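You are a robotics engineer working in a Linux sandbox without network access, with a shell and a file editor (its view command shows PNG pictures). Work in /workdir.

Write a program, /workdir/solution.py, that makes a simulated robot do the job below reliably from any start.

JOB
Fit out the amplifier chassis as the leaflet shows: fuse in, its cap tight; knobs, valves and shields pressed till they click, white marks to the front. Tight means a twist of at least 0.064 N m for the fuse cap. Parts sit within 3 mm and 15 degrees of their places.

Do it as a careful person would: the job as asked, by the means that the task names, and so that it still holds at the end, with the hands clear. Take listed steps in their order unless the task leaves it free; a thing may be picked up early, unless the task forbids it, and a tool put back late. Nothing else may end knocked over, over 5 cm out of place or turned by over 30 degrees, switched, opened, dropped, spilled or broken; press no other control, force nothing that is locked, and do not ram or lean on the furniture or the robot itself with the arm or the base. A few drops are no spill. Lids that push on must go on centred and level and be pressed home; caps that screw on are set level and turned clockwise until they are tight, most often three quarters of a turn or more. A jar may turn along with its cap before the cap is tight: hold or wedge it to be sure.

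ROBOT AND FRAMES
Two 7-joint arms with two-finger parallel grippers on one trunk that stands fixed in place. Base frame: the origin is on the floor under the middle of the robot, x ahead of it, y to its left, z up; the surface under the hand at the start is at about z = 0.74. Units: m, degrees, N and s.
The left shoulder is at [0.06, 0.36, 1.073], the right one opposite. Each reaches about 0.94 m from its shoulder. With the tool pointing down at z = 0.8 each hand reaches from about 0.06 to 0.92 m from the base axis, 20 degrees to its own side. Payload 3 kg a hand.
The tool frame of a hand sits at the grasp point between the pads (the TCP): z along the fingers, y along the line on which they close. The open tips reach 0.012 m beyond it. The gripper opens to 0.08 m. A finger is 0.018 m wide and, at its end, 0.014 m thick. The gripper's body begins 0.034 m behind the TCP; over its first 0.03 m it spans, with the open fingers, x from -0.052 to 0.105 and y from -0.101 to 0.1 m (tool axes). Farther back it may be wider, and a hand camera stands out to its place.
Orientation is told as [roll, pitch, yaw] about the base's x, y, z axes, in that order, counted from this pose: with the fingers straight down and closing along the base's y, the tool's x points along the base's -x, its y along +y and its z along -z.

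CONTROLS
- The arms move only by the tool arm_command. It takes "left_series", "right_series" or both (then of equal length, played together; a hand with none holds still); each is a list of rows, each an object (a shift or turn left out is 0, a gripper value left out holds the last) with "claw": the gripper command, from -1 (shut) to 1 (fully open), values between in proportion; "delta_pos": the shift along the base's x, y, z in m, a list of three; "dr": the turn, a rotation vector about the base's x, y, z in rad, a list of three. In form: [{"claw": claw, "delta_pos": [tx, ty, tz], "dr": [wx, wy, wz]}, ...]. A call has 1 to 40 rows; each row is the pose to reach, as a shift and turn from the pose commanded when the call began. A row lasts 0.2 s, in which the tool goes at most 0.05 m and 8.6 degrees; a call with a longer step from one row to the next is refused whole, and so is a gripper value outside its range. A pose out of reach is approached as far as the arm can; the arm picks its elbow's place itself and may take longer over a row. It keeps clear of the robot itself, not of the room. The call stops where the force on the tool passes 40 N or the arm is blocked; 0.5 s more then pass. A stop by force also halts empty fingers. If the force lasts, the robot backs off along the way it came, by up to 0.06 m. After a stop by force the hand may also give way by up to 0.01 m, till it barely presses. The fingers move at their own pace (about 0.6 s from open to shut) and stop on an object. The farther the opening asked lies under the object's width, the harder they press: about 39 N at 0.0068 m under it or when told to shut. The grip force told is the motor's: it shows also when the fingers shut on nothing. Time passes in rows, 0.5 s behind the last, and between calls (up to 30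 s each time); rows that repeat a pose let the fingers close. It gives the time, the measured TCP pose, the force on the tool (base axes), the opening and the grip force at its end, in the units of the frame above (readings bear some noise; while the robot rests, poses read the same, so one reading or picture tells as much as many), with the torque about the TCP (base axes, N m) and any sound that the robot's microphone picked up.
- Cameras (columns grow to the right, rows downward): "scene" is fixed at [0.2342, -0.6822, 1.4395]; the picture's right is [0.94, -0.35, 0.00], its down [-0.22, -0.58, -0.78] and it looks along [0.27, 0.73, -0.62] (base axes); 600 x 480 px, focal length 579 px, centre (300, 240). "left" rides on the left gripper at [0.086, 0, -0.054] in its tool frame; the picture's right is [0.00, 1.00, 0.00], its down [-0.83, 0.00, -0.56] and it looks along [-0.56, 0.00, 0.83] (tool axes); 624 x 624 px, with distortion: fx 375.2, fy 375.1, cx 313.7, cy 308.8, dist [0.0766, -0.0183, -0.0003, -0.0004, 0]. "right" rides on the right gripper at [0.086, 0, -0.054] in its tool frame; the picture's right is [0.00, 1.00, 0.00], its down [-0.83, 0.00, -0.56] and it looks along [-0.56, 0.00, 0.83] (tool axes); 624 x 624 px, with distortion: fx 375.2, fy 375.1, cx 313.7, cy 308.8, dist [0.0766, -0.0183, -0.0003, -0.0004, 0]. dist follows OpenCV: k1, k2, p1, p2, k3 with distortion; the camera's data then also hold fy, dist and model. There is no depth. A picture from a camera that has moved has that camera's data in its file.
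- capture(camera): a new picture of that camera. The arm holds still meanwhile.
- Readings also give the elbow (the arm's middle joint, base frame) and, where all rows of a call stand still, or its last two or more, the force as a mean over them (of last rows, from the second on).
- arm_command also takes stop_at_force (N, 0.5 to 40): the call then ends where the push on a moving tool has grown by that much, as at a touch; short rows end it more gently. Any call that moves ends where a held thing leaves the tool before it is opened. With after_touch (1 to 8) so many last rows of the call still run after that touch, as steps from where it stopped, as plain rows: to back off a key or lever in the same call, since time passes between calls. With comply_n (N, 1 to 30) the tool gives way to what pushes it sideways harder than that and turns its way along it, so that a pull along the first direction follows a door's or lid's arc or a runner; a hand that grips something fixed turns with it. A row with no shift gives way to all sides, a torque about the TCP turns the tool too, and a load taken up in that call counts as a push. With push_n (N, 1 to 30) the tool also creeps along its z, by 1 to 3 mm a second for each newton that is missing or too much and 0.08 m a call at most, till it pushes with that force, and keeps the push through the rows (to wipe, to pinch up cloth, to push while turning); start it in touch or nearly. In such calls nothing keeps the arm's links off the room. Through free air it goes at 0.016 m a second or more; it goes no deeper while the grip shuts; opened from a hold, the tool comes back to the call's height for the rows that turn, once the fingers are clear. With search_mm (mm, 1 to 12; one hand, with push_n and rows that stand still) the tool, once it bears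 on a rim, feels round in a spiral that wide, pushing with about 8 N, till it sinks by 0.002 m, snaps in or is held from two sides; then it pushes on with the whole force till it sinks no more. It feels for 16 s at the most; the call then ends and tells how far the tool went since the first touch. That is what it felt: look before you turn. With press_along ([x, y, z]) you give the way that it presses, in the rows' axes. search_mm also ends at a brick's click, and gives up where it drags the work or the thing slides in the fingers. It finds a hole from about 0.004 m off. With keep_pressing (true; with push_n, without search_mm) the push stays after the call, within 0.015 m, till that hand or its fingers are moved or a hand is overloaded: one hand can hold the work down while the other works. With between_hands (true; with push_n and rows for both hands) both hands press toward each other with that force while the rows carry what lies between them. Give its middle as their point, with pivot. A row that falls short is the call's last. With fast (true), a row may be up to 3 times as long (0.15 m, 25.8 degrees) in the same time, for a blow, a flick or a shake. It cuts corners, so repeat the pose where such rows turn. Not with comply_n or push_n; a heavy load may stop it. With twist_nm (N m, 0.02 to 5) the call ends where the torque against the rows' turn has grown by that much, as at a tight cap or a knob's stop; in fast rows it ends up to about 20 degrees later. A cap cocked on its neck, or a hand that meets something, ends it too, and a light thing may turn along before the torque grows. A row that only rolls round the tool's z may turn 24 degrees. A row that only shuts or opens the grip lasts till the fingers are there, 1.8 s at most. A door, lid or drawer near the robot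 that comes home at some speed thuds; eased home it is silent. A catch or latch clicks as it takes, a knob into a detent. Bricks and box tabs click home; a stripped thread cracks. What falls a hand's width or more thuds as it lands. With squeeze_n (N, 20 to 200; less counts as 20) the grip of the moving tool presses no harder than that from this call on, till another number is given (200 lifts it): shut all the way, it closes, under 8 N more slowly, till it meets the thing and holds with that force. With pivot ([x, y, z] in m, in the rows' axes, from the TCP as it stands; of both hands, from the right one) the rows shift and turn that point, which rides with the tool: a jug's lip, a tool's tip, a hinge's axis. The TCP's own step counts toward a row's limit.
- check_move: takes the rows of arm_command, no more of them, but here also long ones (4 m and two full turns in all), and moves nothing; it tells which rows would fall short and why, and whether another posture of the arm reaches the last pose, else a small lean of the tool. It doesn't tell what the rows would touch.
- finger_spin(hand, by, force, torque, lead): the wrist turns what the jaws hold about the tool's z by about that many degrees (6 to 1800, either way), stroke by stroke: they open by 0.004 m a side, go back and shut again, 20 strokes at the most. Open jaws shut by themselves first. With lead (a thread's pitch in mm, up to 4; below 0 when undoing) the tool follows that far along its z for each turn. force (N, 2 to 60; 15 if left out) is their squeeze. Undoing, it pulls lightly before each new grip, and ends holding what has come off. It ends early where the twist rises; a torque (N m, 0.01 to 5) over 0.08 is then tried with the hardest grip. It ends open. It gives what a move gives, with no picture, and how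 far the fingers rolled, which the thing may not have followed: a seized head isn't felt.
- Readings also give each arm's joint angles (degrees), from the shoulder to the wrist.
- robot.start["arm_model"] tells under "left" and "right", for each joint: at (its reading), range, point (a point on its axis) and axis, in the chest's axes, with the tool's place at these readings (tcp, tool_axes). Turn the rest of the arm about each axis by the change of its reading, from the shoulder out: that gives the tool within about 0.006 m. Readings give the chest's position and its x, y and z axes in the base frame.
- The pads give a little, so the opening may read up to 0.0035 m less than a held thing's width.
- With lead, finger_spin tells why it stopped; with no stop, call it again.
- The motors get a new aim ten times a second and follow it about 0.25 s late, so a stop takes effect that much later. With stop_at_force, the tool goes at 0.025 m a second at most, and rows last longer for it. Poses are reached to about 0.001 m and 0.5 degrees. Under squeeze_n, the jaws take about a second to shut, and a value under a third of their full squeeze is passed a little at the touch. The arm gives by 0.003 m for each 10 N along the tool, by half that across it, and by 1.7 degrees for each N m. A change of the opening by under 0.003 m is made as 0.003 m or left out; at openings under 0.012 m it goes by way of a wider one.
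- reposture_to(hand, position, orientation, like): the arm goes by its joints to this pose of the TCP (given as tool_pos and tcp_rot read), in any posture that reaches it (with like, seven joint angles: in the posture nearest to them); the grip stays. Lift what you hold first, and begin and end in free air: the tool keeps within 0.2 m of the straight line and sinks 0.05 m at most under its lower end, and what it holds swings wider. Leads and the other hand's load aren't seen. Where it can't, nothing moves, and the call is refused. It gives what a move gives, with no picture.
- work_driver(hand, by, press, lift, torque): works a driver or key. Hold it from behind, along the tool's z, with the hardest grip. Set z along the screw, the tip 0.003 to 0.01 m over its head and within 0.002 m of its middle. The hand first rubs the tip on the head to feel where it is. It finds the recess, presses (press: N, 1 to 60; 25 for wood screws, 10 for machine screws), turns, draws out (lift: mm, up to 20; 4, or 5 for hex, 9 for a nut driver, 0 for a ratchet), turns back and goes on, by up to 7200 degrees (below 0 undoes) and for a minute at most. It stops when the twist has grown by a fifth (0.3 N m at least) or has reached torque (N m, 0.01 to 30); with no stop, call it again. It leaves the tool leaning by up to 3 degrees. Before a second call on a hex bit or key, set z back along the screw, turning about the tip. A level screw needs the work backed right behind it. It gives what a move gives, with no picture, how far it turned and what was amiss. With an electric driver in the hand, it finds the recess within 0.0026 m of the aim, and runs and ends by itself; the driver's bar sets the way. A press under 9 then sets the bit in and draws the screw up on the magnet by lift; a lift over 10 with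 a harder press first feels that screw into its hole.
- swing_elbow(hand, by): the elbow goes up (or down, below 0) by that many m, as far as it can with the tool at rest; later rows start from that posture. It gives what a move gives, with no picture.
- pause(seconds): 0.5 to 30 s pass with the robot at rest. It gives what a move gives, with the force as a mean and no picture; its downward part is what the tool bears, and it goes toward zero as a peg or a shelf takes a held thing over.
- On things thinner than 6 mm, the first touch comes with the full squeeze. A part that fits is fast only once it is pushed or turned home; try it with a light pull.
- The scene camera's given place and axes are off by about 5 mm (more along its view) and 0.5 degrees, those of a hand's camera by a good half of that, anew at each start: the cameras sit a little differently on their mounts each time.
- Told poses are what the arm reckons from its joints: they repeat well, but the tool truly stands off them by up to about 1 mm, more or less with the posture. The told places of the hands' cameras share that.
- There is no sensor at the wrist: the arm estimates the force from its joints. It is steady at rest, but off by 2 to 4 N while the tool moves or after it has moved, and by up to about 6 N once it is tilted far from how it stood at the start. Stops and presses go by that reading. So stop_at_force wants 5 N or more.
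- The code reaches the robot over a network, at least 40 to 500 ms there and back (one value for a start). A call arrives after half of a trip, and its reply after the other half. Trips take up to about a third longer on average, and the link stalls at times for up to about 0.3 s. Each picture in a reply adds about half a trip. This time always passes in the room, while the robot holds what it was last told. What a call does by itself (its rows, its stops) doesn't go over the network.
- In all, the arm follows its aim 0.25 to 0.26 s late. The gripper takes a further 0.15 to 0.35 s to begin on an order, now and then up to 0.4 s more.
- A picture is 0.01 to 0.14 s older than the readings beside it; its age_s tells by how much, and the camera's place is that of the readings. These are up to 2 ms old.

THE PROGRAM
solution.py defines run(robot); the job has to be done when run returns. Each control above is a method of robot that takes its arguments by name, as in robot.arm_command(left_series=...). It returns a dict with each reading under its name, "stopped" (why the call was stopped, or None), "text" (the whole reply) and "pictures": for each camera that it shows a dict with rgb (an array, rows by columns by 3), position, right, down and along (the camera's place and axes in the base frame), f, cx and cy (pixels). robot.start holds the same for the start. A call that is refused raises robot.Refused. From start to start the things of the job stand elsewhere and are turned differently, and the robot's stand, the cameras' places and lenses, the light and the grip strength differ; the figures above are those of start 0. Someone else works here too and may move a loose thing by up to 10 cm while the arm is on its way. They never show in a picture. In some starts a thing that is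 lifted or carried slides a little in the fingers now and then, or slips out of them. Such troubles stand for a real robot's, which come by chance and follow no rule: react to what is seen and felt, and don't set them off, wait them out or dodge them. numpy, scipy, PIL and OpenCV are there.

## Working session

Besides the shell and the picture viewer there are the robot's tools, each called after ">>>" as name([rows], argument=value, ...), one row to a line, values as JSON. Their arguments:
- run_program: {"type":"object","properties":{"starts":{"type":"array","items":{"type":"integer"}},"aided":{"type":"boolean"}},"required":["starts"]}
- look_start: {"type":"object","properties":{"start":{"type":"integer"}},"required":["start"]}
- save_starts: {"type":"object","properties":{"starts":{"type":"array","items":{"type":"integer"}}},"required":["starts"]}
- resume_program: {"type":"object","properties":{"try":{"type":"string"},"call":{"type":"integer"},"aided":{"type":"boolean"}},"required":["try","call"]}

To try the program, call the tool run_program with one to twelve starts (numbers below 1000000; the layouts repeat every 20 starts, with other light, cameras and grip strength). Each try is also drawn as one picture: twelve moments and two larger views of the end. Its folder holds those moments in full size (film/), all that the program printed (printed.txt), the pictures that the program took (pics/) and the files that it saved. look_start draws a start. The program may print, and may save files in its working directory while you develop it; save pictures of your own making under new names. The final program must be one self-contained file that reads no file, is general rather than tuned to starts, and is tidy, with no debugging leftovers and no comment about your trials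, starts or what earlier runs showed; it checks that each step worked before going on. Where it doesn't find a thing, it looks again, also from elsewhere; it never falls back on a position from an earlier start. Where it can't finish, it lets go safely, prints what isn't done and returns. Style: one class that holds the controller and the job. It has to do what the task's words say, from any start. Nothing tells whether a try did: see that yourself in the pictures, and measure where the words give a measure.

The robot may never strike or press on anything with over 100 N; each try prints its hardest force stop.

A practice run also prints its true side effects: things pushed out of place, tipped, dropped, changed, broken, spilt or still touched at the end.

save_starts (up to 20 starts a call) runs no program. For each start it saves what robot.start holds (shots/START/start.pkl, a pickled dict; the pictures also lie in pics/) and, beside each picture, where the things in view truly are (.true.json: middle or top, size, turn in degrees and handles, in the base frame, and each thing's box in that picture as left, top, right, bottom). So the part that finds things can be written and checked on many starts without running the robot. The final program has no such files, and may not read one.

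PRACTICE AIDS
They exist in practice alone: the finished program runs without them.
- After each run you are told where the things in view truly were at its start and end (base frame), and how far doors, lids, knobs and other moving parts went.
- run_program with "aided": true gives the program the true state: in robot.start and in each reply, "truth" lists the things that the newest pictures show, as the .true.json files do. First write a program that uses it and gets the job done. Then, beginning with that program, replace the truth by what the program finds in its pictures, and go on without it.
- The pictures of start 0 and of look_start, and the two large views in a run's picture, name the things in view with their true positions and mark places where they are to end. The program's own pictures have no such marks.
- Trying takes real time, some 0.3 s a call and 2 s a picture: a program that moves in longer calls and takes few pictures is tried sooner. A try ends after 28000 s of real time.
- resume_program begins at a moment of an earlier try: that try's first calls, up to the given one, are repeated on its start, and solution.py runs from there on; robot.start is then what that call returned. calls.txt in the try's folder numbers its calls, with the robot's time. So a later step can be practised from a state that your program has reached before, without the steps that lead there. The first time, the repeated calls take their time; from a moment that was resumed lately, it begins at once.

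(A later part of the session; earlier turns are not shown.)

```bash
cd /workdir && cat dev/see.py
```

```text
from types import SimpleNamespace as Item

import cv2
import numpy as np
from scipy.optimize import least_squares
from scipy.spatial.transform import Rotation

COARSE, FINE = (3, 3, 2, 2, 1.3, 1.3), (2, 1.3, 1.3, 1.3, 0.8, 0.8, 0.8, 0.8)
UP = np.array([0.0, 0.0, 1.0])
TABLE, BOARD, RACK, PLATE = 0.740, 0.749, 0.763, 0.801
MOUNT = np.array([[0, -0.8258, -0.5640, 0.0863], [1, 0, 0, 0], [0, -0.5640, 0.8258, -0.0545], [0, 0, 0, 1]])
SHAFTS = [(-0.055, y) for y in (0.11, 0.055, 0.0, -0.055)]
SMALL_SOCKETS = [(-0.006, y) for y in (0.0, 0.055, 0.11)]
LARGE_SOCKETS = [(0.048, y) for y in (-0.052, 0.058, 0.003)]
HOLDER = (-0.006, -0.075)
TICKS = np.array([(x - gap, y, 0.8017) for row, gap in ((SHAFTS, 0.0165), (SMALL_SOCKETS, 0.0172), (LARGE_SOCKETS, 0.02305)) for x, y in row])


def upright(place, heading=0.0):
    pose = np.eye(4)
    pose[:3, :3], pose[:3, 3] = Rotation.from_euler("z", heading, degrees=True).as_matrix(), place
    return pose


def carry(pose, points):
    return np.asarray(points) @ np.swapaxes(pose[..., :3, :3], -1, -2) + pose[..., None, :3, 3]


def grid(*spans):
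    return np.stack(np.meshgrid(*spans, indexing="ij"), -1)


def lathe(outline, count=16):
    return np.array([(r * np.cos(a), r * np.sin(a), h) for r, h in outline for a in np.arange(count) * 2 * np.pi / count])


def block(*spans):
    return grid(*spans).reshape(-1, 3)


def post(place, radius, top):
    return lathe([(radius, PLATE), (radius, top)]) + (*place, 0)


FITTINGS = ([block((0.02, 0.076), (-0.155, -0.085), (PLATE, 0.863)), block((0.026, 0.072), (0.096, 0.153), (PLATE, 0.851)),
             post(HOLDER, 0.008, 0.821), post((-0.034, -0.128), 0.006, 0.811)] + [post(p, 0.004, 0.817) for p in SHAFTS] + [post(p, 0.0075, 0.804) for p in SHAFTS]
            + [post(p, 0.0125, 0.810) for p in SMALL_SOCKETS] + [post(p, 0.018, 0.814) for p in LARGE_SOCKETS])
LABELS = [block((x - 0.003, x + 0.003), span, [PLATE]) for x, span in ((-0.0665, (-0.152, -0.112)), (-0.055, (-0.097, -0.068)), (-0.055, (-0.042, -0.014)),
                                                                   (-0.055, (0.02, 0.04)), (-0.055, (0.075, 0.095)), (-0.008, (-0.123, -0.088)))]
CASE = block((-0.08, 0.08), (-0.16, 0.16), (BOARD, PLATE))
BENCH = [block((-0.23, 0.5), (-0.8, 0.8), (0.7, TABLE)), block((-0.185, 0.105), (-0.35, 0.35), (TABLE, BOARD)),
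         block((-0.15, 0.04), (-0.246, -0.21), (BOARD, 0.762)), block((-0.15, 0.01), (0.212, 0.238), (BOARD, 0.759)),
         block((-0.14, -0.11), (-0.32, -0.29), (BOARD, 0.765))]
WORKPLACE = ((-0.23, 0.125), (-0.48, 0.48))
STORES = {"rectifier": ((-0.15, 0.04), (-0.238, -0.218)), "power valve": ((-0.15, 0.04), (-0.238, -0.218)),
          "small valve": ((-0.15, 0.01), (0.215, 0.235)), "fuse": ((-0.135, -0.115), (-0.315, -0.295))}


def shape(outline, skins, rims, marks=(), holes=(), discs=()):
    """Probes on a turned part, from its outline (radius, height in mm; from the foot to the top)."""
    nodes = np.array(outline, float) / 1000
    runs = np.diff(nodes, axis=0)
    sizes = np.linalg.norm(runs, axis=1)
    normals = runs[:, ::-1] * (1, -1) / sizes[:, None]
    radius, length = nodes.max(0)
    step = np.sqrt(radius * length) / 8
    sides, rings, paint, faces = [], [], [], []
    for k, (run, size, normal, skin) in enumerate(zip(runs, sizes, normals, skins.split())):
        n = int(size / step + 1)
        if normal[0] > 0.2:
            sides += [(*(nodes[k] + run * (i + 0.5) / n), *normal, side, size / n) for i in range(n) for side in (-1, 1)]
        if k:
            n = max(int(2 * np.pi * nodes[k, 0] / step), 12)
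            rings += [(*nodes[k], *normals[k - 1], *normal, 2 * np.pi * (i + 0.5) / n, 2 * np.pi * nodes[k, 0] / n, k in rims, k in holes) for i in range(n)]
        n = int(size / step / 2 + 1)
        for r, h in nodes[k] + run * (np.arange(n)[:, None] + 0.5) / n:
            m = max(int(np.pi * r / step), 6)
            faces += [(r, h, *normal, a, 2 * np.pi * r / m * size / n, list(SKINS).index(skin))
                      for a in 2 * np.pi * ((np.arange(m) + 0.5) / m - 0.5) if abs(a) < 1.57 or abs(normal[1]) > 0.1]
    for r, h in np.array(discs, float).reshape(-1, 2) / 1000:
        rings += [(r, h, 1, 0, 1, 0, a, r * 0.3, 1, 0) for a in np.arange(-1.35, 1.4, 0.3)]
    for width, line in marks:
        line, half = np.array(line, float) / 1000, width / 2000
        for k, (a, b) in enumerate(zip(line, line[1:])):
            size = np.linalg.norm(b - a)
            n, (dr, dh) = int(size / step * 1.5 + 1), (b - a) / size
            paint += [(r, side * half, h, side * dr, 0, side * dh, dh, 0, -dr, size / n)
                      for r, h in a + (b - a) * (np.arange(n)[:, None] + 0.5) / n for side in (-1, 1)]
            paint += [(r, 0, h, 0, side, 0, dh, 0, -dr, 2 * half) for (r, h), side, end in ((a, 1, k == 0), (b, -1, k == len(line) - 2)) if end]
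    return dict(radius=radius, length=length, step=step, hull=lathe([(radius, h) for h in np.linspace(0, length, 5)]), marked=bool(marks),
                sides=np.array(sides).T, rings=np.array(rings, float).T, faces=np.array(faces).T, paint=np.array(paint).reshape(-1, 10))


# Ranges of warmth and of lightness, both counted from the board's, and how much a match tells.
SKINS = {"black": (-0.7, -0.15, -9, 0.2, 1), "red": (0.42, 9, -9, 9, 1), "white": (-0.7, -0.17, 0, 9, 1), "steel": (-0.7, -0.15, -0.6, 9, 1),
         "chrome": (-0.75, -0.15, -9, 9, 1), "glass": (-0.8, -0.08, -9, 9, 0.7), "hole": (-9, 9, -9, -0.7, 1)}
KNOB = dict(outline=[(0, 0), (10.8, 0), (10.8, 13.5), (9.1, 17), (0, 17)], rims=(1, 2, 3),
            marks=[(2.25, [(9.9, 17.3), (0.15, 17.3)]), (2.35, [(11, 0.35), (11, 14.3)])])
KINDS = {
    "black knob": Item(**shape(skins="black black black black", **KNOB)),
    "red knob": Item(**shape(skins="red red red red", **KNOB)),
    "fuse": Item(**shape([(0, 0), (2.8, 0), (2.8, 5.8), (2.8, 26), (2.8, 31.8), (0, 31.8)], "steel steel glass steel steel", (1, 2, 3, 4))),
    "fuse cap": Item(**shape([(0, 0.3), (7, 0.3), (10.5, 0.3), (10.5, 21.5), (9.8, 23.6), (0, 23.6)], "hole white white white white", (1, 2, 3, 4), holes=(1,))),
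    "small valve": Item(**shape([(0, 8.5), (10.25, 8.5), (10.25, 41.4), (10.25, 48), (9.1, 51.5), (5.75, 53.5), (0, 53.5)], "glass glass chrome chrome chrome chrome", (1,),
                                [(2.4, [(10.6, 10.25), (10.6, 47.3), (8.8, 52), (2.85, 54.7)])], discs=[(8.75, 15.65), (8.75, 41.4)])),
    "shield": Item(**shape([(0, 0), (12.6, 0), (13.45, 0), (13.45, 58), (12, 61), (5.9, 61), (0, 61)], "hole steel glass steel steel hole", (1, 2, 4, 5), holes=(1, 5))),
    "rectifier": Item(**shape([(0, 10.3), (15.3, 10.3), (15.5, 33), (13.3, 34.5), (13.3, 73.7), (10.95, 80), (5.85, 82.4), (0, 83)], "red red red glass chrome chrome chrome", (1, 2),
                              [(2.4, [(13.4, 36.65), (13.4, 74.7), (11.4, 80.5), (3.9, 83.45)]), (3.4, [(16.1, 11.5), (16.1, 29.2)])], discs=[(11.55, 42.1), (11.55, 69.45)])),
    "power valve": Item(**shape([(0, 10), (15.3, 10), (15.5, 32.75), (14.9, 34.25), (14.9, 89.35), (12.4, 95.35), (7.2, 98.3), (0, 99)], "black black black glass chrome chrome chrome", (1, 2),
                                [(2.4, [(15.1, 34.85), (15.1, 88.9), (12.7, 95.5), (4.1, 99.3)]), (3.4, [(16.1, 10.65), (16.1, 26.25)])], discs=[(12, 43.2), (12, 81.25)])),
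}


# How each part is handled: height of the grip above its foot, the opening read on it, the foot's height on entering its seat
# and at home, the push that it takes, and its places in the leaflet's order.
for name, grip, width, rim, home, push, places in (
        ("black knob", 0.017, 0.0211, 0.815, 0.804, 30, SHAFTS[:3]), ("red knob", 0.017, 0.0211, 0.815, 0.804, 30, SHAFTS[3:]),
        ("fuse", 0.031, 0.005, 0.821, 0.801, 0, [HOLDER]), ("fuse cap", 0.021, 0.020, 0.821, 0.813, 0, [HOLDER]),
        ("small valve", 0.045, 0.0201, 0.810, 0.803, 30, SMALL_SOCKETS), ("shield", 0.054, 0.0286, 0.810, 0.801, 30, SMALL_SOCKETS),
        ("rectifier", 0.071, 0.0258, 0.814, 0.803, 30, LARGE_SOCKETS[:1]), ("power valve", 0.087, 0.0289, 0.814, 0.803, 30, LARGE_SOCKETS[1:])):
    vars(KINDS[name]).update(grip=grip, width=width, rim=rim, home=home, push=push, places=places)


def make_view(picture, opening):
    left, _, right = np.linalg.svd(np.array([picture["right"], picture["down"], picture["along"]], float).T)
    told = upright(picture["position"])
    told[:3, :3] = left @ right
    view = Item(rgb=picture["rgb"].astype(np.float32), told=told, pose=told, tool=told @ np.linalg.inv(MOUNT), blurred={},
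                focal=np.array([picture["f"], picture.get("fy", picture["f"])]), centre=np.array([picture["cx"], picture["cy"]]),
                dist=np.array(picture.get("dist", np.zeros(5)), float), opening=opening)
    return mounted(view, np.zeros(6))


def mounted(view, lens):
    shift = upright(lens[:3])
    shift[:3, :3] = Rotation.from_rotvec(lens[3:]).as_matrix()
    view.pose = view.told @ shift
    view.eye = view.pose[:3, 3]
    return view


def project(view, points):
    local = (points - view.eye) @ view.pose[:3, :3]
    depth = np.maximum(local[..., 2], 1e-3)
    x, y = local[..., 0] / depth, local[..., 1] / depth
    r2 = np.minimum(x * x + y * y, 2.0)
    k1, k2, p1, p2, k3 = view.dist
    gain = 1 + r2 * (k1 + r2 * (k2 + r2 * k3)) + 2 * (p1 * y + p2 * x)
    return np.stack([x * gain + p2 * r2, y * gain + p1 * r2], -1) * view.focal + view.centre


def sample(image, pixels):
    count = pixels.size // 2
    rows = np.zeros((count // 256 + 1, 256, 2), np.float32)
    rows.reshape(-1, 2)[:count] = pixels.reshape(-1, 2)
    return cv2.remap(image, rows, None, cv2.INTER_LINEAR).reshape(-1, *image.shape[2:])[:count].reshape(pixels.shape[:-1] + image.shape[2:])


def uncovered(view, solids, margin=7):
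    mask = np.ones(view.rgb.shape[:2], np.float32)
    for solid in solids:
        if ((solid - view.eye) @ view.pose[:3, 2]).min() > 0.01:
            cv2.fillConvexPoly(mask, cv2.convexHull(project(view, solid).round().astype(np.int32)), 0)
    return cv2.GaussianBlur(cv2.erode(mask, np.ones((margin, margin)), borderValue=0), (0, 0), 1)


def mask_fingers(view):
    pad = block((-0.009, 0.009), (0, 0.0145), (-0.005, 0.012))
    link = np.array([(x, y, z) for x in (-0.0105, 0.0105) for y, z in ((0.007, 0), (0.0145, 0), (0.016, -0.022), (0.027, -0.018), (0.016, -0.045), (0.027, -0.045))])
    view.free = uncovered(view, [carry(view.tool, (piece + (0, view.opening / 2, 0)) * (1, side, 1)) for side in (-1, 1) for piece in (pad, link)], 7 if view.opening > 0.01 else 1)
    view.free[-30:] = 0


def classify(view, frame):
    """Tells for each pixel how well it fits each skin; the board and the chassis give the white balance."""
    red, green, blue = cv2.split(np.log(cv2.GaussianBlur(view.rgb, (0, 0), 1.2) + 8))
    red = np.where(red > np.log(252), np.maximum(red, 1.6 * green - 0.6 * blue), red)
    tint = cv2.merge([1.5 * red - green - 0.5 * blue, 0.53 * red - green + 0.47 * blue, green])
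    spots = block(np.arange(-0.18, 0.1, 0.005), np.arange(-0.345, 0.345, 0.005), [BOARD])
    plate = (np.abs(spots[:, :2]) < (0.08, 0.16)).all(1)
    spots[plate, 2] = PLATE
    pixels = project(view, carry(frame, spots))
    found = sample(tint, pixels) - np.outer(plate, (-0.97, -0.19, 0.09))
    usable = (sample(view.free, pixels) > 0.9) & (np.abs(found[:, 0] - 0.54) < 0.2)
    warmth, purple, light = cv2.split(tint - np.float32(np.median(found[usable], 0) if usable.sum() > 30 else (0.54, 0, 4.5)))
    view.skins = [weight * np.clip(np.min([(warmth - a) / 0.06, (b - warmth) / 0.06, (light - c) / 0.25, (d - light) / 0.25, (purple + 0.06) / 0.03], 0), -1, 1)
                  for a, b, c, d, weight in SKINS.values()]


def facing(poses, eye):
    local = np.einsum("ki,kij->kj", eye - poses[:, :3, 3], poses[:, :3, :3])
    return local, np.hypot(local[:, :1], local[:, 1:2]) + 1e-9, np.arctan2(local[:, 1:2], local[:, :1])


def visible(view, points, pixels):
    return sample(view.free, pixels) * (points[..., 2] > level(view.ground, points) - 0.005)


def face_evidence(view, kind, poses):
    """How well the part's faces fit the picture's colours at each pose: marks from -1 to 1 and their weights."""
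    local, away, bearing = facing(poses, view.eye)
    r, h, nr, nh, angle, area, skin = kind.faces
    seen = np.maximum(nr * (away * np.cos(angle) - r) + nh * (local[:, 2:] - h), 0) / np.hypot(away, local[:, 2:] - h)
    c, s = np.cos(bearing + angle), np.sin(bearing + angle)
    points = carry(poses, np.stack([r * c, r * s, h + 0 * c], -1))
    pixels = project(view, points)
    skyward = np.maximum(nr * (c * poses[:, 2, :1] + s * poses[:, 2, 1:2]) + nh * poses[:, 2, 2:3], 0)
    marks = np.zeros_like(seen)
    for k in np.unique(skin):
        marks[:, skin == k] = sample(view.skins[int(k)], pixels[:, skin == k])
    return marks, area * seen * (0.3 + 0.7 * skyward) / 0.002 * visible(view, points, pixels)


def edge_probes(kind, poses, eye, paint):
    """Points, tangents, lengths and expected contrast of the part's outline, rims and white mark, as seen from the eye."""
    local, away, bearing = facing(poses, eye)
    r, h, nr, nh, side, size = kind.sides
    cosine = (r * nr + (h - local[:, 2:]) * nh) / (away * nr)
    angle = bearing + side * np.arccos(np.clip(cosine, -1, 1))
    c, s = np.cos(angle), np.sin(angle)
    groups = [(np.stack([r * c, r * s, h + 0 * c], -1), np.stack([-nh * c, -nh * s, nr + 0 * c], -1), size * (np.abs(cosine) < 1), 0 * c)]
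    r, h, nr, nh, mr, mh, angle, size, rim, hole = kind.rings
    below, above = [n * (away * np.cos(angle) - r) + m * (local[:, 2:] - h) > 0 for n, m in ((nr, nh), (mr, mh))]
    c, s = np.cos(bearing + angle), np.sin(bearing + angle)
    groups.append((np.stack([r * c, r * s, h + 0 * c], -1), np.stack([-s, c, 0 * c], -1), size * np.where(rim > 0, below | above, below != above), 0 * c - hole * np.sign(nh)))
    if paint and kind.marked:
        sight = local[:, None] - kind.paint[:, :3]
        seen = np.clip(2.5 * (sight * kind.paint[:, 6:9]).sum(-1) / np.linalg.norm(sight, axis=-1) - 0.3, 0, 1)
        groups.append((kind.paint[:, :3] + 0 * sight, kind.paint[:, 3:6] + 0 * sight, 2 * kind.paint[:, 9] * seen, 1 + 0 * seen))
    points, tangents, lengths, signs = (np.concatenate(group, 1) for group in zip(*groups))
    return carry(poses, points), tangents @ poses[:, :3, :3].transpose(0, 2, 1), lengths, signs


def edge_evidence(view, kind, poses, blur, paint=True):
    """How much contrast the picture has across the part's edges at each pose: marks from -0.9 to 2 and their weights."""
    points, tangents, lengths, signs = edge_probes(kind, poses, view.eye, paint)
    pixels = project(view, points)
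    run = project(view, points + tangents * 0.001) - pixels
    scale = np.linalg.norm(run, axis=-1) + 1e-9
    across = run[..., ::-1] * (1, -1) * (1.2 * blur / scale[..., None])
    if blur not in view.blurred:
        view.blurred[blur] = cv2.GaussianBlur(view.rgb, (0, 0), blur)
    step = sample(view.blurred[blur], pixels + across) - sample(view.blurred[blur], pixels - across)
    contrast = np.where(signs != 0, np.maximum(signs * step[..., 1:].mean(-1), 0), np.sqrt((step * step).mean(-1)))
    shortening = scale * ((points - view.eye) @ view.pose[:3, 2]) / view.focal[0] / 0.001
    return np.log1p(np.minimum(contrast, 60) / 3) - 0.9, lengths * np.clip(shortening, 0, 1) * visible(view, points, pixels)


def agreement(views, kind, poses, blur, paint=True, faces=True):
    """The evidence for each pose in mm of edge, and how much of the part was there to be seen."""
    total, seen = np.zeros(len(poses)), np.zeros(len(poses))
    for view in views:
        shown = (np.abs(project(view, middle(kind, poses)) - view.centre) < 380).all(1)
        if shown.any():
            for marks, weights in [edge_evidence(view, kind, poses[shown], blur, paint)] + [face_evidence(view, kind, poses[shown]) for _ in range(faces)]:
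                total[shown] += 1000 * (marks * weights).sum(1)
                seen[shown] += 1000 * weights.sum(1)
    return total, seen


def quality(views, kind, poses, blur=1.3, **terms):
    total, seen = agreement(views, kind, poses, blur, **terms)
    return total / (seen + 10)


def climb(score, spread, blurs, count=60):
    """Maximises score(offsets, blur) by resampling round the best trials, on ever sharper pictures."""
    random = np.random.default_rng(0)
    best, root = np.zeros(len(spread)), np.diag(spread)
    for blur in blurs:
        noise = random.standard_normal((count // 2, len(best))) @ root
        trials = best + np.vstack([noise, -noise])
        steps = trials[np.argsort(-score(trials, blur))[:count // 6]] - best
        root = np.linalg.cholesky(0.7 * steps.T @ steps / len(steps) + 0.3 * root.T @ root).T
        best = best + steps.mean(0)
    return best


def nudged(pose, offsets, pivot, axes=np.eye(3)):
    """The pose shifted along (mm) and leaned about (degrees) the given axes, then spun about its own; pivot is a height on the part."""
    offsets = np.atleast_2d(offsets)
    poses = np.tile(pose, (len(offsets), 1, 1))
    lean, spin = Rotation.from_rotvec(offsets[:, 3:6] @ axes.T, degrees=True), Rotation.from_rotvec(offsets[:, 6:] * UP, degrees=True)
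    poses[:, :3, :3] = lean.as_matrix() @ pose[:3, :3] @ spin.as_matrix()
    poses[:, :3, 3] += offsets[:, :3] @ axes.T / 1000 + pivot * (pose[:3, 2] - poses[:, :3, 2])
    return poses


def refine(views, kind, pose, spread, blurs, pivot=None, axes=np.eye(3), stiffness=1.0, **terms):
    pivot = kind.length / 2 if pivot is None else pivot
    spread = np.array(spread, float) + 1e-3

    def score(offsets, blur):
        return agreement(views, kind, nudged(pose, offsets, pivot, axes), blur, **terms)[0] - stiffness * ((offsets / spread) ** 2).sum(1)

    return nudged(pose, climb(score, spread, blurs), pivot, axes)[0]


def find_mark(views, kind, pose, stiffness=0.0):
    spins = np.arange(-180, 180, 3)
    poses = nudged(pose, np.outer(spins, np.eye(7)[6]), 0)
    return poses[(agreement(views, kind, poses, 1.3, faces=False)[0] - stiffness * np.abs(spins)).argmax()]


def wrap(angle):
    return (angle + 180) % 360 - 180


def relief(solids, margin=0.0):
    """A map of the solids' tops, one cell a millimetre, with the solids grown by the margin."""
    tops = np.zeros((1300, 1800), np.float32)
    for solid in sorted(solids, key=lambda solid: solid[:, 2].max()):
        corners = cv2.convexHull(((solid[:, 1::-1] + (0.9, 0)) * 1000).round().astype(np.int32))
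        top = float(solid[:, 2].max() + (margin if np.ptp(solid[:, 0]) < 0.12 else min(margin, 0.002)))
        cv2.fillConvexPoly(tops, corners, top)
        cv2.polylines(tops, [corners], True, top, max(int(2000 * margin), 1))
    return tops


def level(tops, points):
    cells = np.clip(((points[..., :2] + (0, 0.9)) * 1000).round().astype(int), 0, np.array(tops.shape) - 1)
    return tops[cells[..., 0], cells[..., 1]]


def attitude(pose):
    return "standing" if pose[2, 2] > 0.7 else "inverted" if pose[2, 2] < -0.7 else "lying"


def lying(heading):
    pose = upright(np.zeros(3), heading)
    return pose[:, [2, 1, 0, 3]] * (-1, 1, 1, 1)


def guesses(views, kind, ground, spots, attitudes):
    """For each attitude, the poses in which the part could rest at these spots and which the pictures' colours support."""
    likeness = [np.max([view.skins[int(k)] for k in np.unique(kind.faces[6])], 0) * view.free for view in views]

    def votes(points):
        return sum(sample(image, project(view, points)) for view, image in zip(views, likeness))

    spots = np.c_[spots, level(ground, spots)]
    spots = spots[(spots[:, 2] > 0) & (spots[:, 2] < PLATE + 0.025)]
    for way in attitudes:
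        if way == "lying":
            stations = np.linspace(0.1, 0.9, 7)[:, None] * kind.length * UP
            middles = spots[np.maximum(votes(spots + kind.radius * UP), votes(spots + (kind.radius + 0.01) * UP)) > 0.2]
            poses = np.array([lying(heading) for heading in range(0, 360, 15)])[None].repeat(len(middles), 0)
            poses[..., :3, 3] = middles[:, None] - poses[..., :3, 2] * kind.length / 2
            poses = poses.reshape(-1, 4, 4)
            poses[:, 2, 3] = np.quantile(level(ground, carry(poses, stations)), 0.8, axis=1) + kind.radius
            poses = poses[poses[:, 2, 3] < PLATE + 0.04]
            yield poses[np.argsort(-votes(carry(poses, stations)).sum(1))[:1200]]
        else:
            feet = np.vstack([spots, spots[np.abs(spots[:, 2] - RACK) < 0.006] * (1, 1, 0) + (BOARD + 0.002) * UP])
            feet = feet[votes(feet + 0.95 * kind.length * UP) > 0.5]
            poses = np.tile(np.diag([1.0, 1, 1, 1] if way == "standing" else [1.0, -1, -1, 1]), (len(feet), 1, 1))
            poses[:, :3, 3] = feet + (way == "inverted") * kind.length * UP
            yield poses


def middle(kind, pose):
    return pose[..., :3, 3] + pose[..., :3, 2] * kind.length / 2


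def proposals(views, name, ground, frame, anywhere, count):
    """The best fitting poses of this kind of part: where and how such parts are laid out, or anywhere on the bench and any way up."""
    kind = KINDS[name]
    spans = WORKPLACE if anywhere else STORES.get(name, WORKPLACE)
    spots = carry(frame, block(*[np.arange(a, b, max(0.3 * kind.radius, 0.0015)) for a, b in spans], [0]))[:, :2]
    spots = spots if anywhere else spots[level(ground, spots) < PLATE - 0.01]
    attitudes = ("standing", "lying", "inverted")[:3 if anywhere else 1 if kind.marked or name in STORES else 2]
    for poses in filter(len, guesses(views, kind, ground, spots, attitudes)):
        scores = np.concatenate([agreement(views, kind, poses[k:k + 200], 2, paint=False)[0] for k in range(0, len(poses), 200)])
        for _ in range(count):
            best = poses[scores.argmax()]
            if scores.max() <= 0:
                break
            scores[np.linalg.norm(middle(kind, poses) - middle(kind, best), axis=1) < max(2 * kind.radius, 0.01)] = 0
            spread = (2, 2, 2, 6, 6, 6, 0) if attitude(best) == "lying" else (1.5, 1.5, 0.7, 0.5, 0.5, 0, 0)
            yield Item(name=name, kind=kind, pose=refine(views, kind, best, spread, (2, 2, 2, 1.3, 1.3, 1.3), paint=False, stiffness=3))


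def masked(views, solids):
    return [Item(**{**vars(view), "free": view.free * uncovered(view, solids)}) for view in views]


def solid(part):
    return carry(part.pose, part.kind.hull)


def detect(views, names, ground, frame, anywhere):
    """Picks parts of these names one by one, each time the one that best explains what is left in the pictures."""
    names, found = list(names), []
    pool = [part for name in dict.fromkeys(names) for part in proposals(views, name, ground, frame, anywhere, names.count(name) + 2)]
    while True:
        for part in pool:
            part.score, part.seen = np.ravel(agreement(views, part.kind, part.pose[None], 1.3, paint=False))
        pool = [part for part in pool if part.name in names and part.score > 0.3 * part.seen + 30]
        if not pool:
            return found + (detect(views, names, ground, frame, anywhere) if found and names else [])
        pool.sort(key=lambda part: part.score ** 2 / part.seen)
        found.append(pool.pop())
        names.remove(found[-1].name)
        views = masked(views, [solid(found[-1])])


def observe(views, part, spread):
    """Fits a resting part to the pictures, white mark included, and tells how well it fits."""
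    kind, loose = part.kind, attitude(part.pose) == "lying"
    freedom = np.array((1, 1, 0.5, 2, 2, 2, 0) if loose else (1, 1, 0.15, 0.2, 0.2, 0, 0))
    pose = refine(views, kind, part.pose, spread * freedom, COARSE, paint=False)
    if kind.marked:
        pose = find_mark(views, kind, pose)
    part.pose = refine(views, kind, pose, 0.8 * freedom + 3 * np.eye(7)[6], FINE, faces=False)
    return quality(views, kind, part.pose[None])[0]


def track_held(view, kind, pose):
    """Where the part sits in the fingers now, and how well that fits: it may have slid down, tipped and spun between the pads."""
    across = view.tool[:3, 1]
    axes = np.c_[np.cross(across, UP), across, UP]
    pivot = (view.tool[:3, 3] - pose[:3, 3]) @ pose[:3, 2]
    outline = dict(paint=False, faces=False)
    trials = np.zeros((3 * 15 * 11, 7))
    trials[:, [0, 2, 4]] = block((-2, 0, 2), np.linspace(0, min(1000 * (pivot - kind.length) - 10, -5), 15), np.linspace(-25, 25, 11))
    poses = nudged(pose, trials, pivot, axes)
    slid = poses[(quality([view], kind, poses, 2, **outline) - np.abs(trials) @ (0.03, 0, 0, 0, 0.004, 0, 0)).argmax()]
    options = np.array([refine([view], kind, option, spread, FINE, pivot, axes, **outline)
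                        for option, spread in ((pose, (0.3, 0.3, 0.5, 0.3, 0.7, 0, 0)), (slid, (0.6, 0.3, 1.2, 0.3, 2, 0, 0)))])
    fits = quality([view], kind, options, **outline)
    best = int(fits[1] > fits[0] + 0.12)
    pose = find_mark([view], kind, options[best], 0.5) if kind.marked else options[best]
    return refine([view], kind, pose, (0.2, 0.2, 0.2, 0.2, 0.4, 0, 3), FINE[3:], pivot, axes, faces=False), fits[best]


def find_chassis(views):
    """The chassis' frame to about a centimetre, from the pattern of its teal top, and the score of that match."""
    xs, ys = np.arange(0.15, 1.05, 0.002), np.arange(-0.6, 0.6, 0.002)
    teal, count = 0, 0
    for view in views:
        red, green, blue = cv2.split(np.log(cv2.GaussianBlur(view.rgb, (0, 0), 1) + 10))
        pixels = project(view, grid(xs, ys, [PLATE])[:, :, 0])
        teal = teal + sample(np.clip(4 * (green + blue) - 8 * red - 0.8, -1, 1), pixels)
        count = count + sample(np.ones_like(red), pixels)
    matches = []
    for turn in range(-30, 31, 3):
        spots = grid(*[np.arange(-100, 101) * 0.002] * 2) @ upright(UP, turn)[:2, :2]
        holes = level(FITTING_TOPS, spots + (0.5, 0)) > 0
        top = (np.abs(spots) < (0.078, 0.155)).all(-1) & ~holes
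        match = cv2.filter2D(teal / np.maximum(count, 1), -1, np.float32(top / top.sum() - holes / holes.sum()), borderType=cv2.BORDER_CONSTANT)
        i, j = np.unravel_index(match.argmax(), match.shape)
        matches.append((match[i, j], xs[i], ys[j], turn))
    score, x, y, turn = max(matches)
    return upright((x, y, 0), turn), score


def find_ticks(view, frame, reach):
    """The white ticks in front of the shafts and sockets: rows of place on the chassis and pixel."""
    step, found = 0.00025, []
    template = cv2.GaussianBlur(np.pad(np.ones((25, 11), np.float32), ((6, 6), (9, 9))), (0, 0), 1.6)
    n = int(reach / step)
    for tick in TICKS:
        pixels = project(view, carry(frame, tick + step * grid(np.arange(-18 - n, 19 + n), np.arange(-14 - n, 15 + n), [0])[:, :, 0]))
        match = cv2.matchTemplate(sample(view.rgb, pixels)[..., 0].copy(), template, cv2.TM_CCOEFF_NORMED)
        i, j = np.unravel_index(match.argmax(), match.shape)
        if match[i, j] > 0.85 and 0 < i < 2 * n and 0 < j < 2 * n and sample(view.free, pixels[i + 18, j + 14]) > 0.9:
            peak = [k - n + (a - c) / (a + c - 2 * b) / 2 for k, (a, b, c) in ((i, match[i - 1:i + 2, j]), (j, match[i, j - 1:j + 2]))]
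            found.append((*tick, *project(view, carry(frame, [tick + step * np.r_[peak, 0]]))[0]))
    return np.array(found).reshape(-1, 5)


def calibrate(views, frame, lens, trust, reach):
    """Fits the chassis' frame, and the camera's seat on its mount as far as it isn't trusted yet, to the ticks; tells how many agree."""
    def unpack(x):
        return frame @ upright((*x[:2] / 1000, 0), x[2]), lens + (1 - trust) * x[3:] / 1000

    def errors(x):
        moved, seat = unpack(x)
        misfits = [project(mounted(view, seat), carry(moved, ticks[:, :3])) - ticks[:, 3:] for view, ticks in zip(views, seen)]
        return np.r_[2 * np.concatenate(misfits).ravel(), x / (10, 10, 0.5 if trust else 10, 4, 4, 4, 8, 8, 8)]

    x = np.zeros(9)
    for span in (reach, 0.002):
        seen = [find_ticks(mounted(view, unpack(x)[1]), unpack(x)[0], span) for view in views]
        x = least_squares(errors, x, loss="soft_l1").x
    return *unpack(x), int((np.abs(errors(x)[:-9]).reshape(-1, 2).max(1) < 4).sum())


FITTING_TOPS = relief([fitting + (0.5, 0, 0) for fitting in FITTINGS + [post(SHAFTS[3], 0.013, PLATE)]])
```

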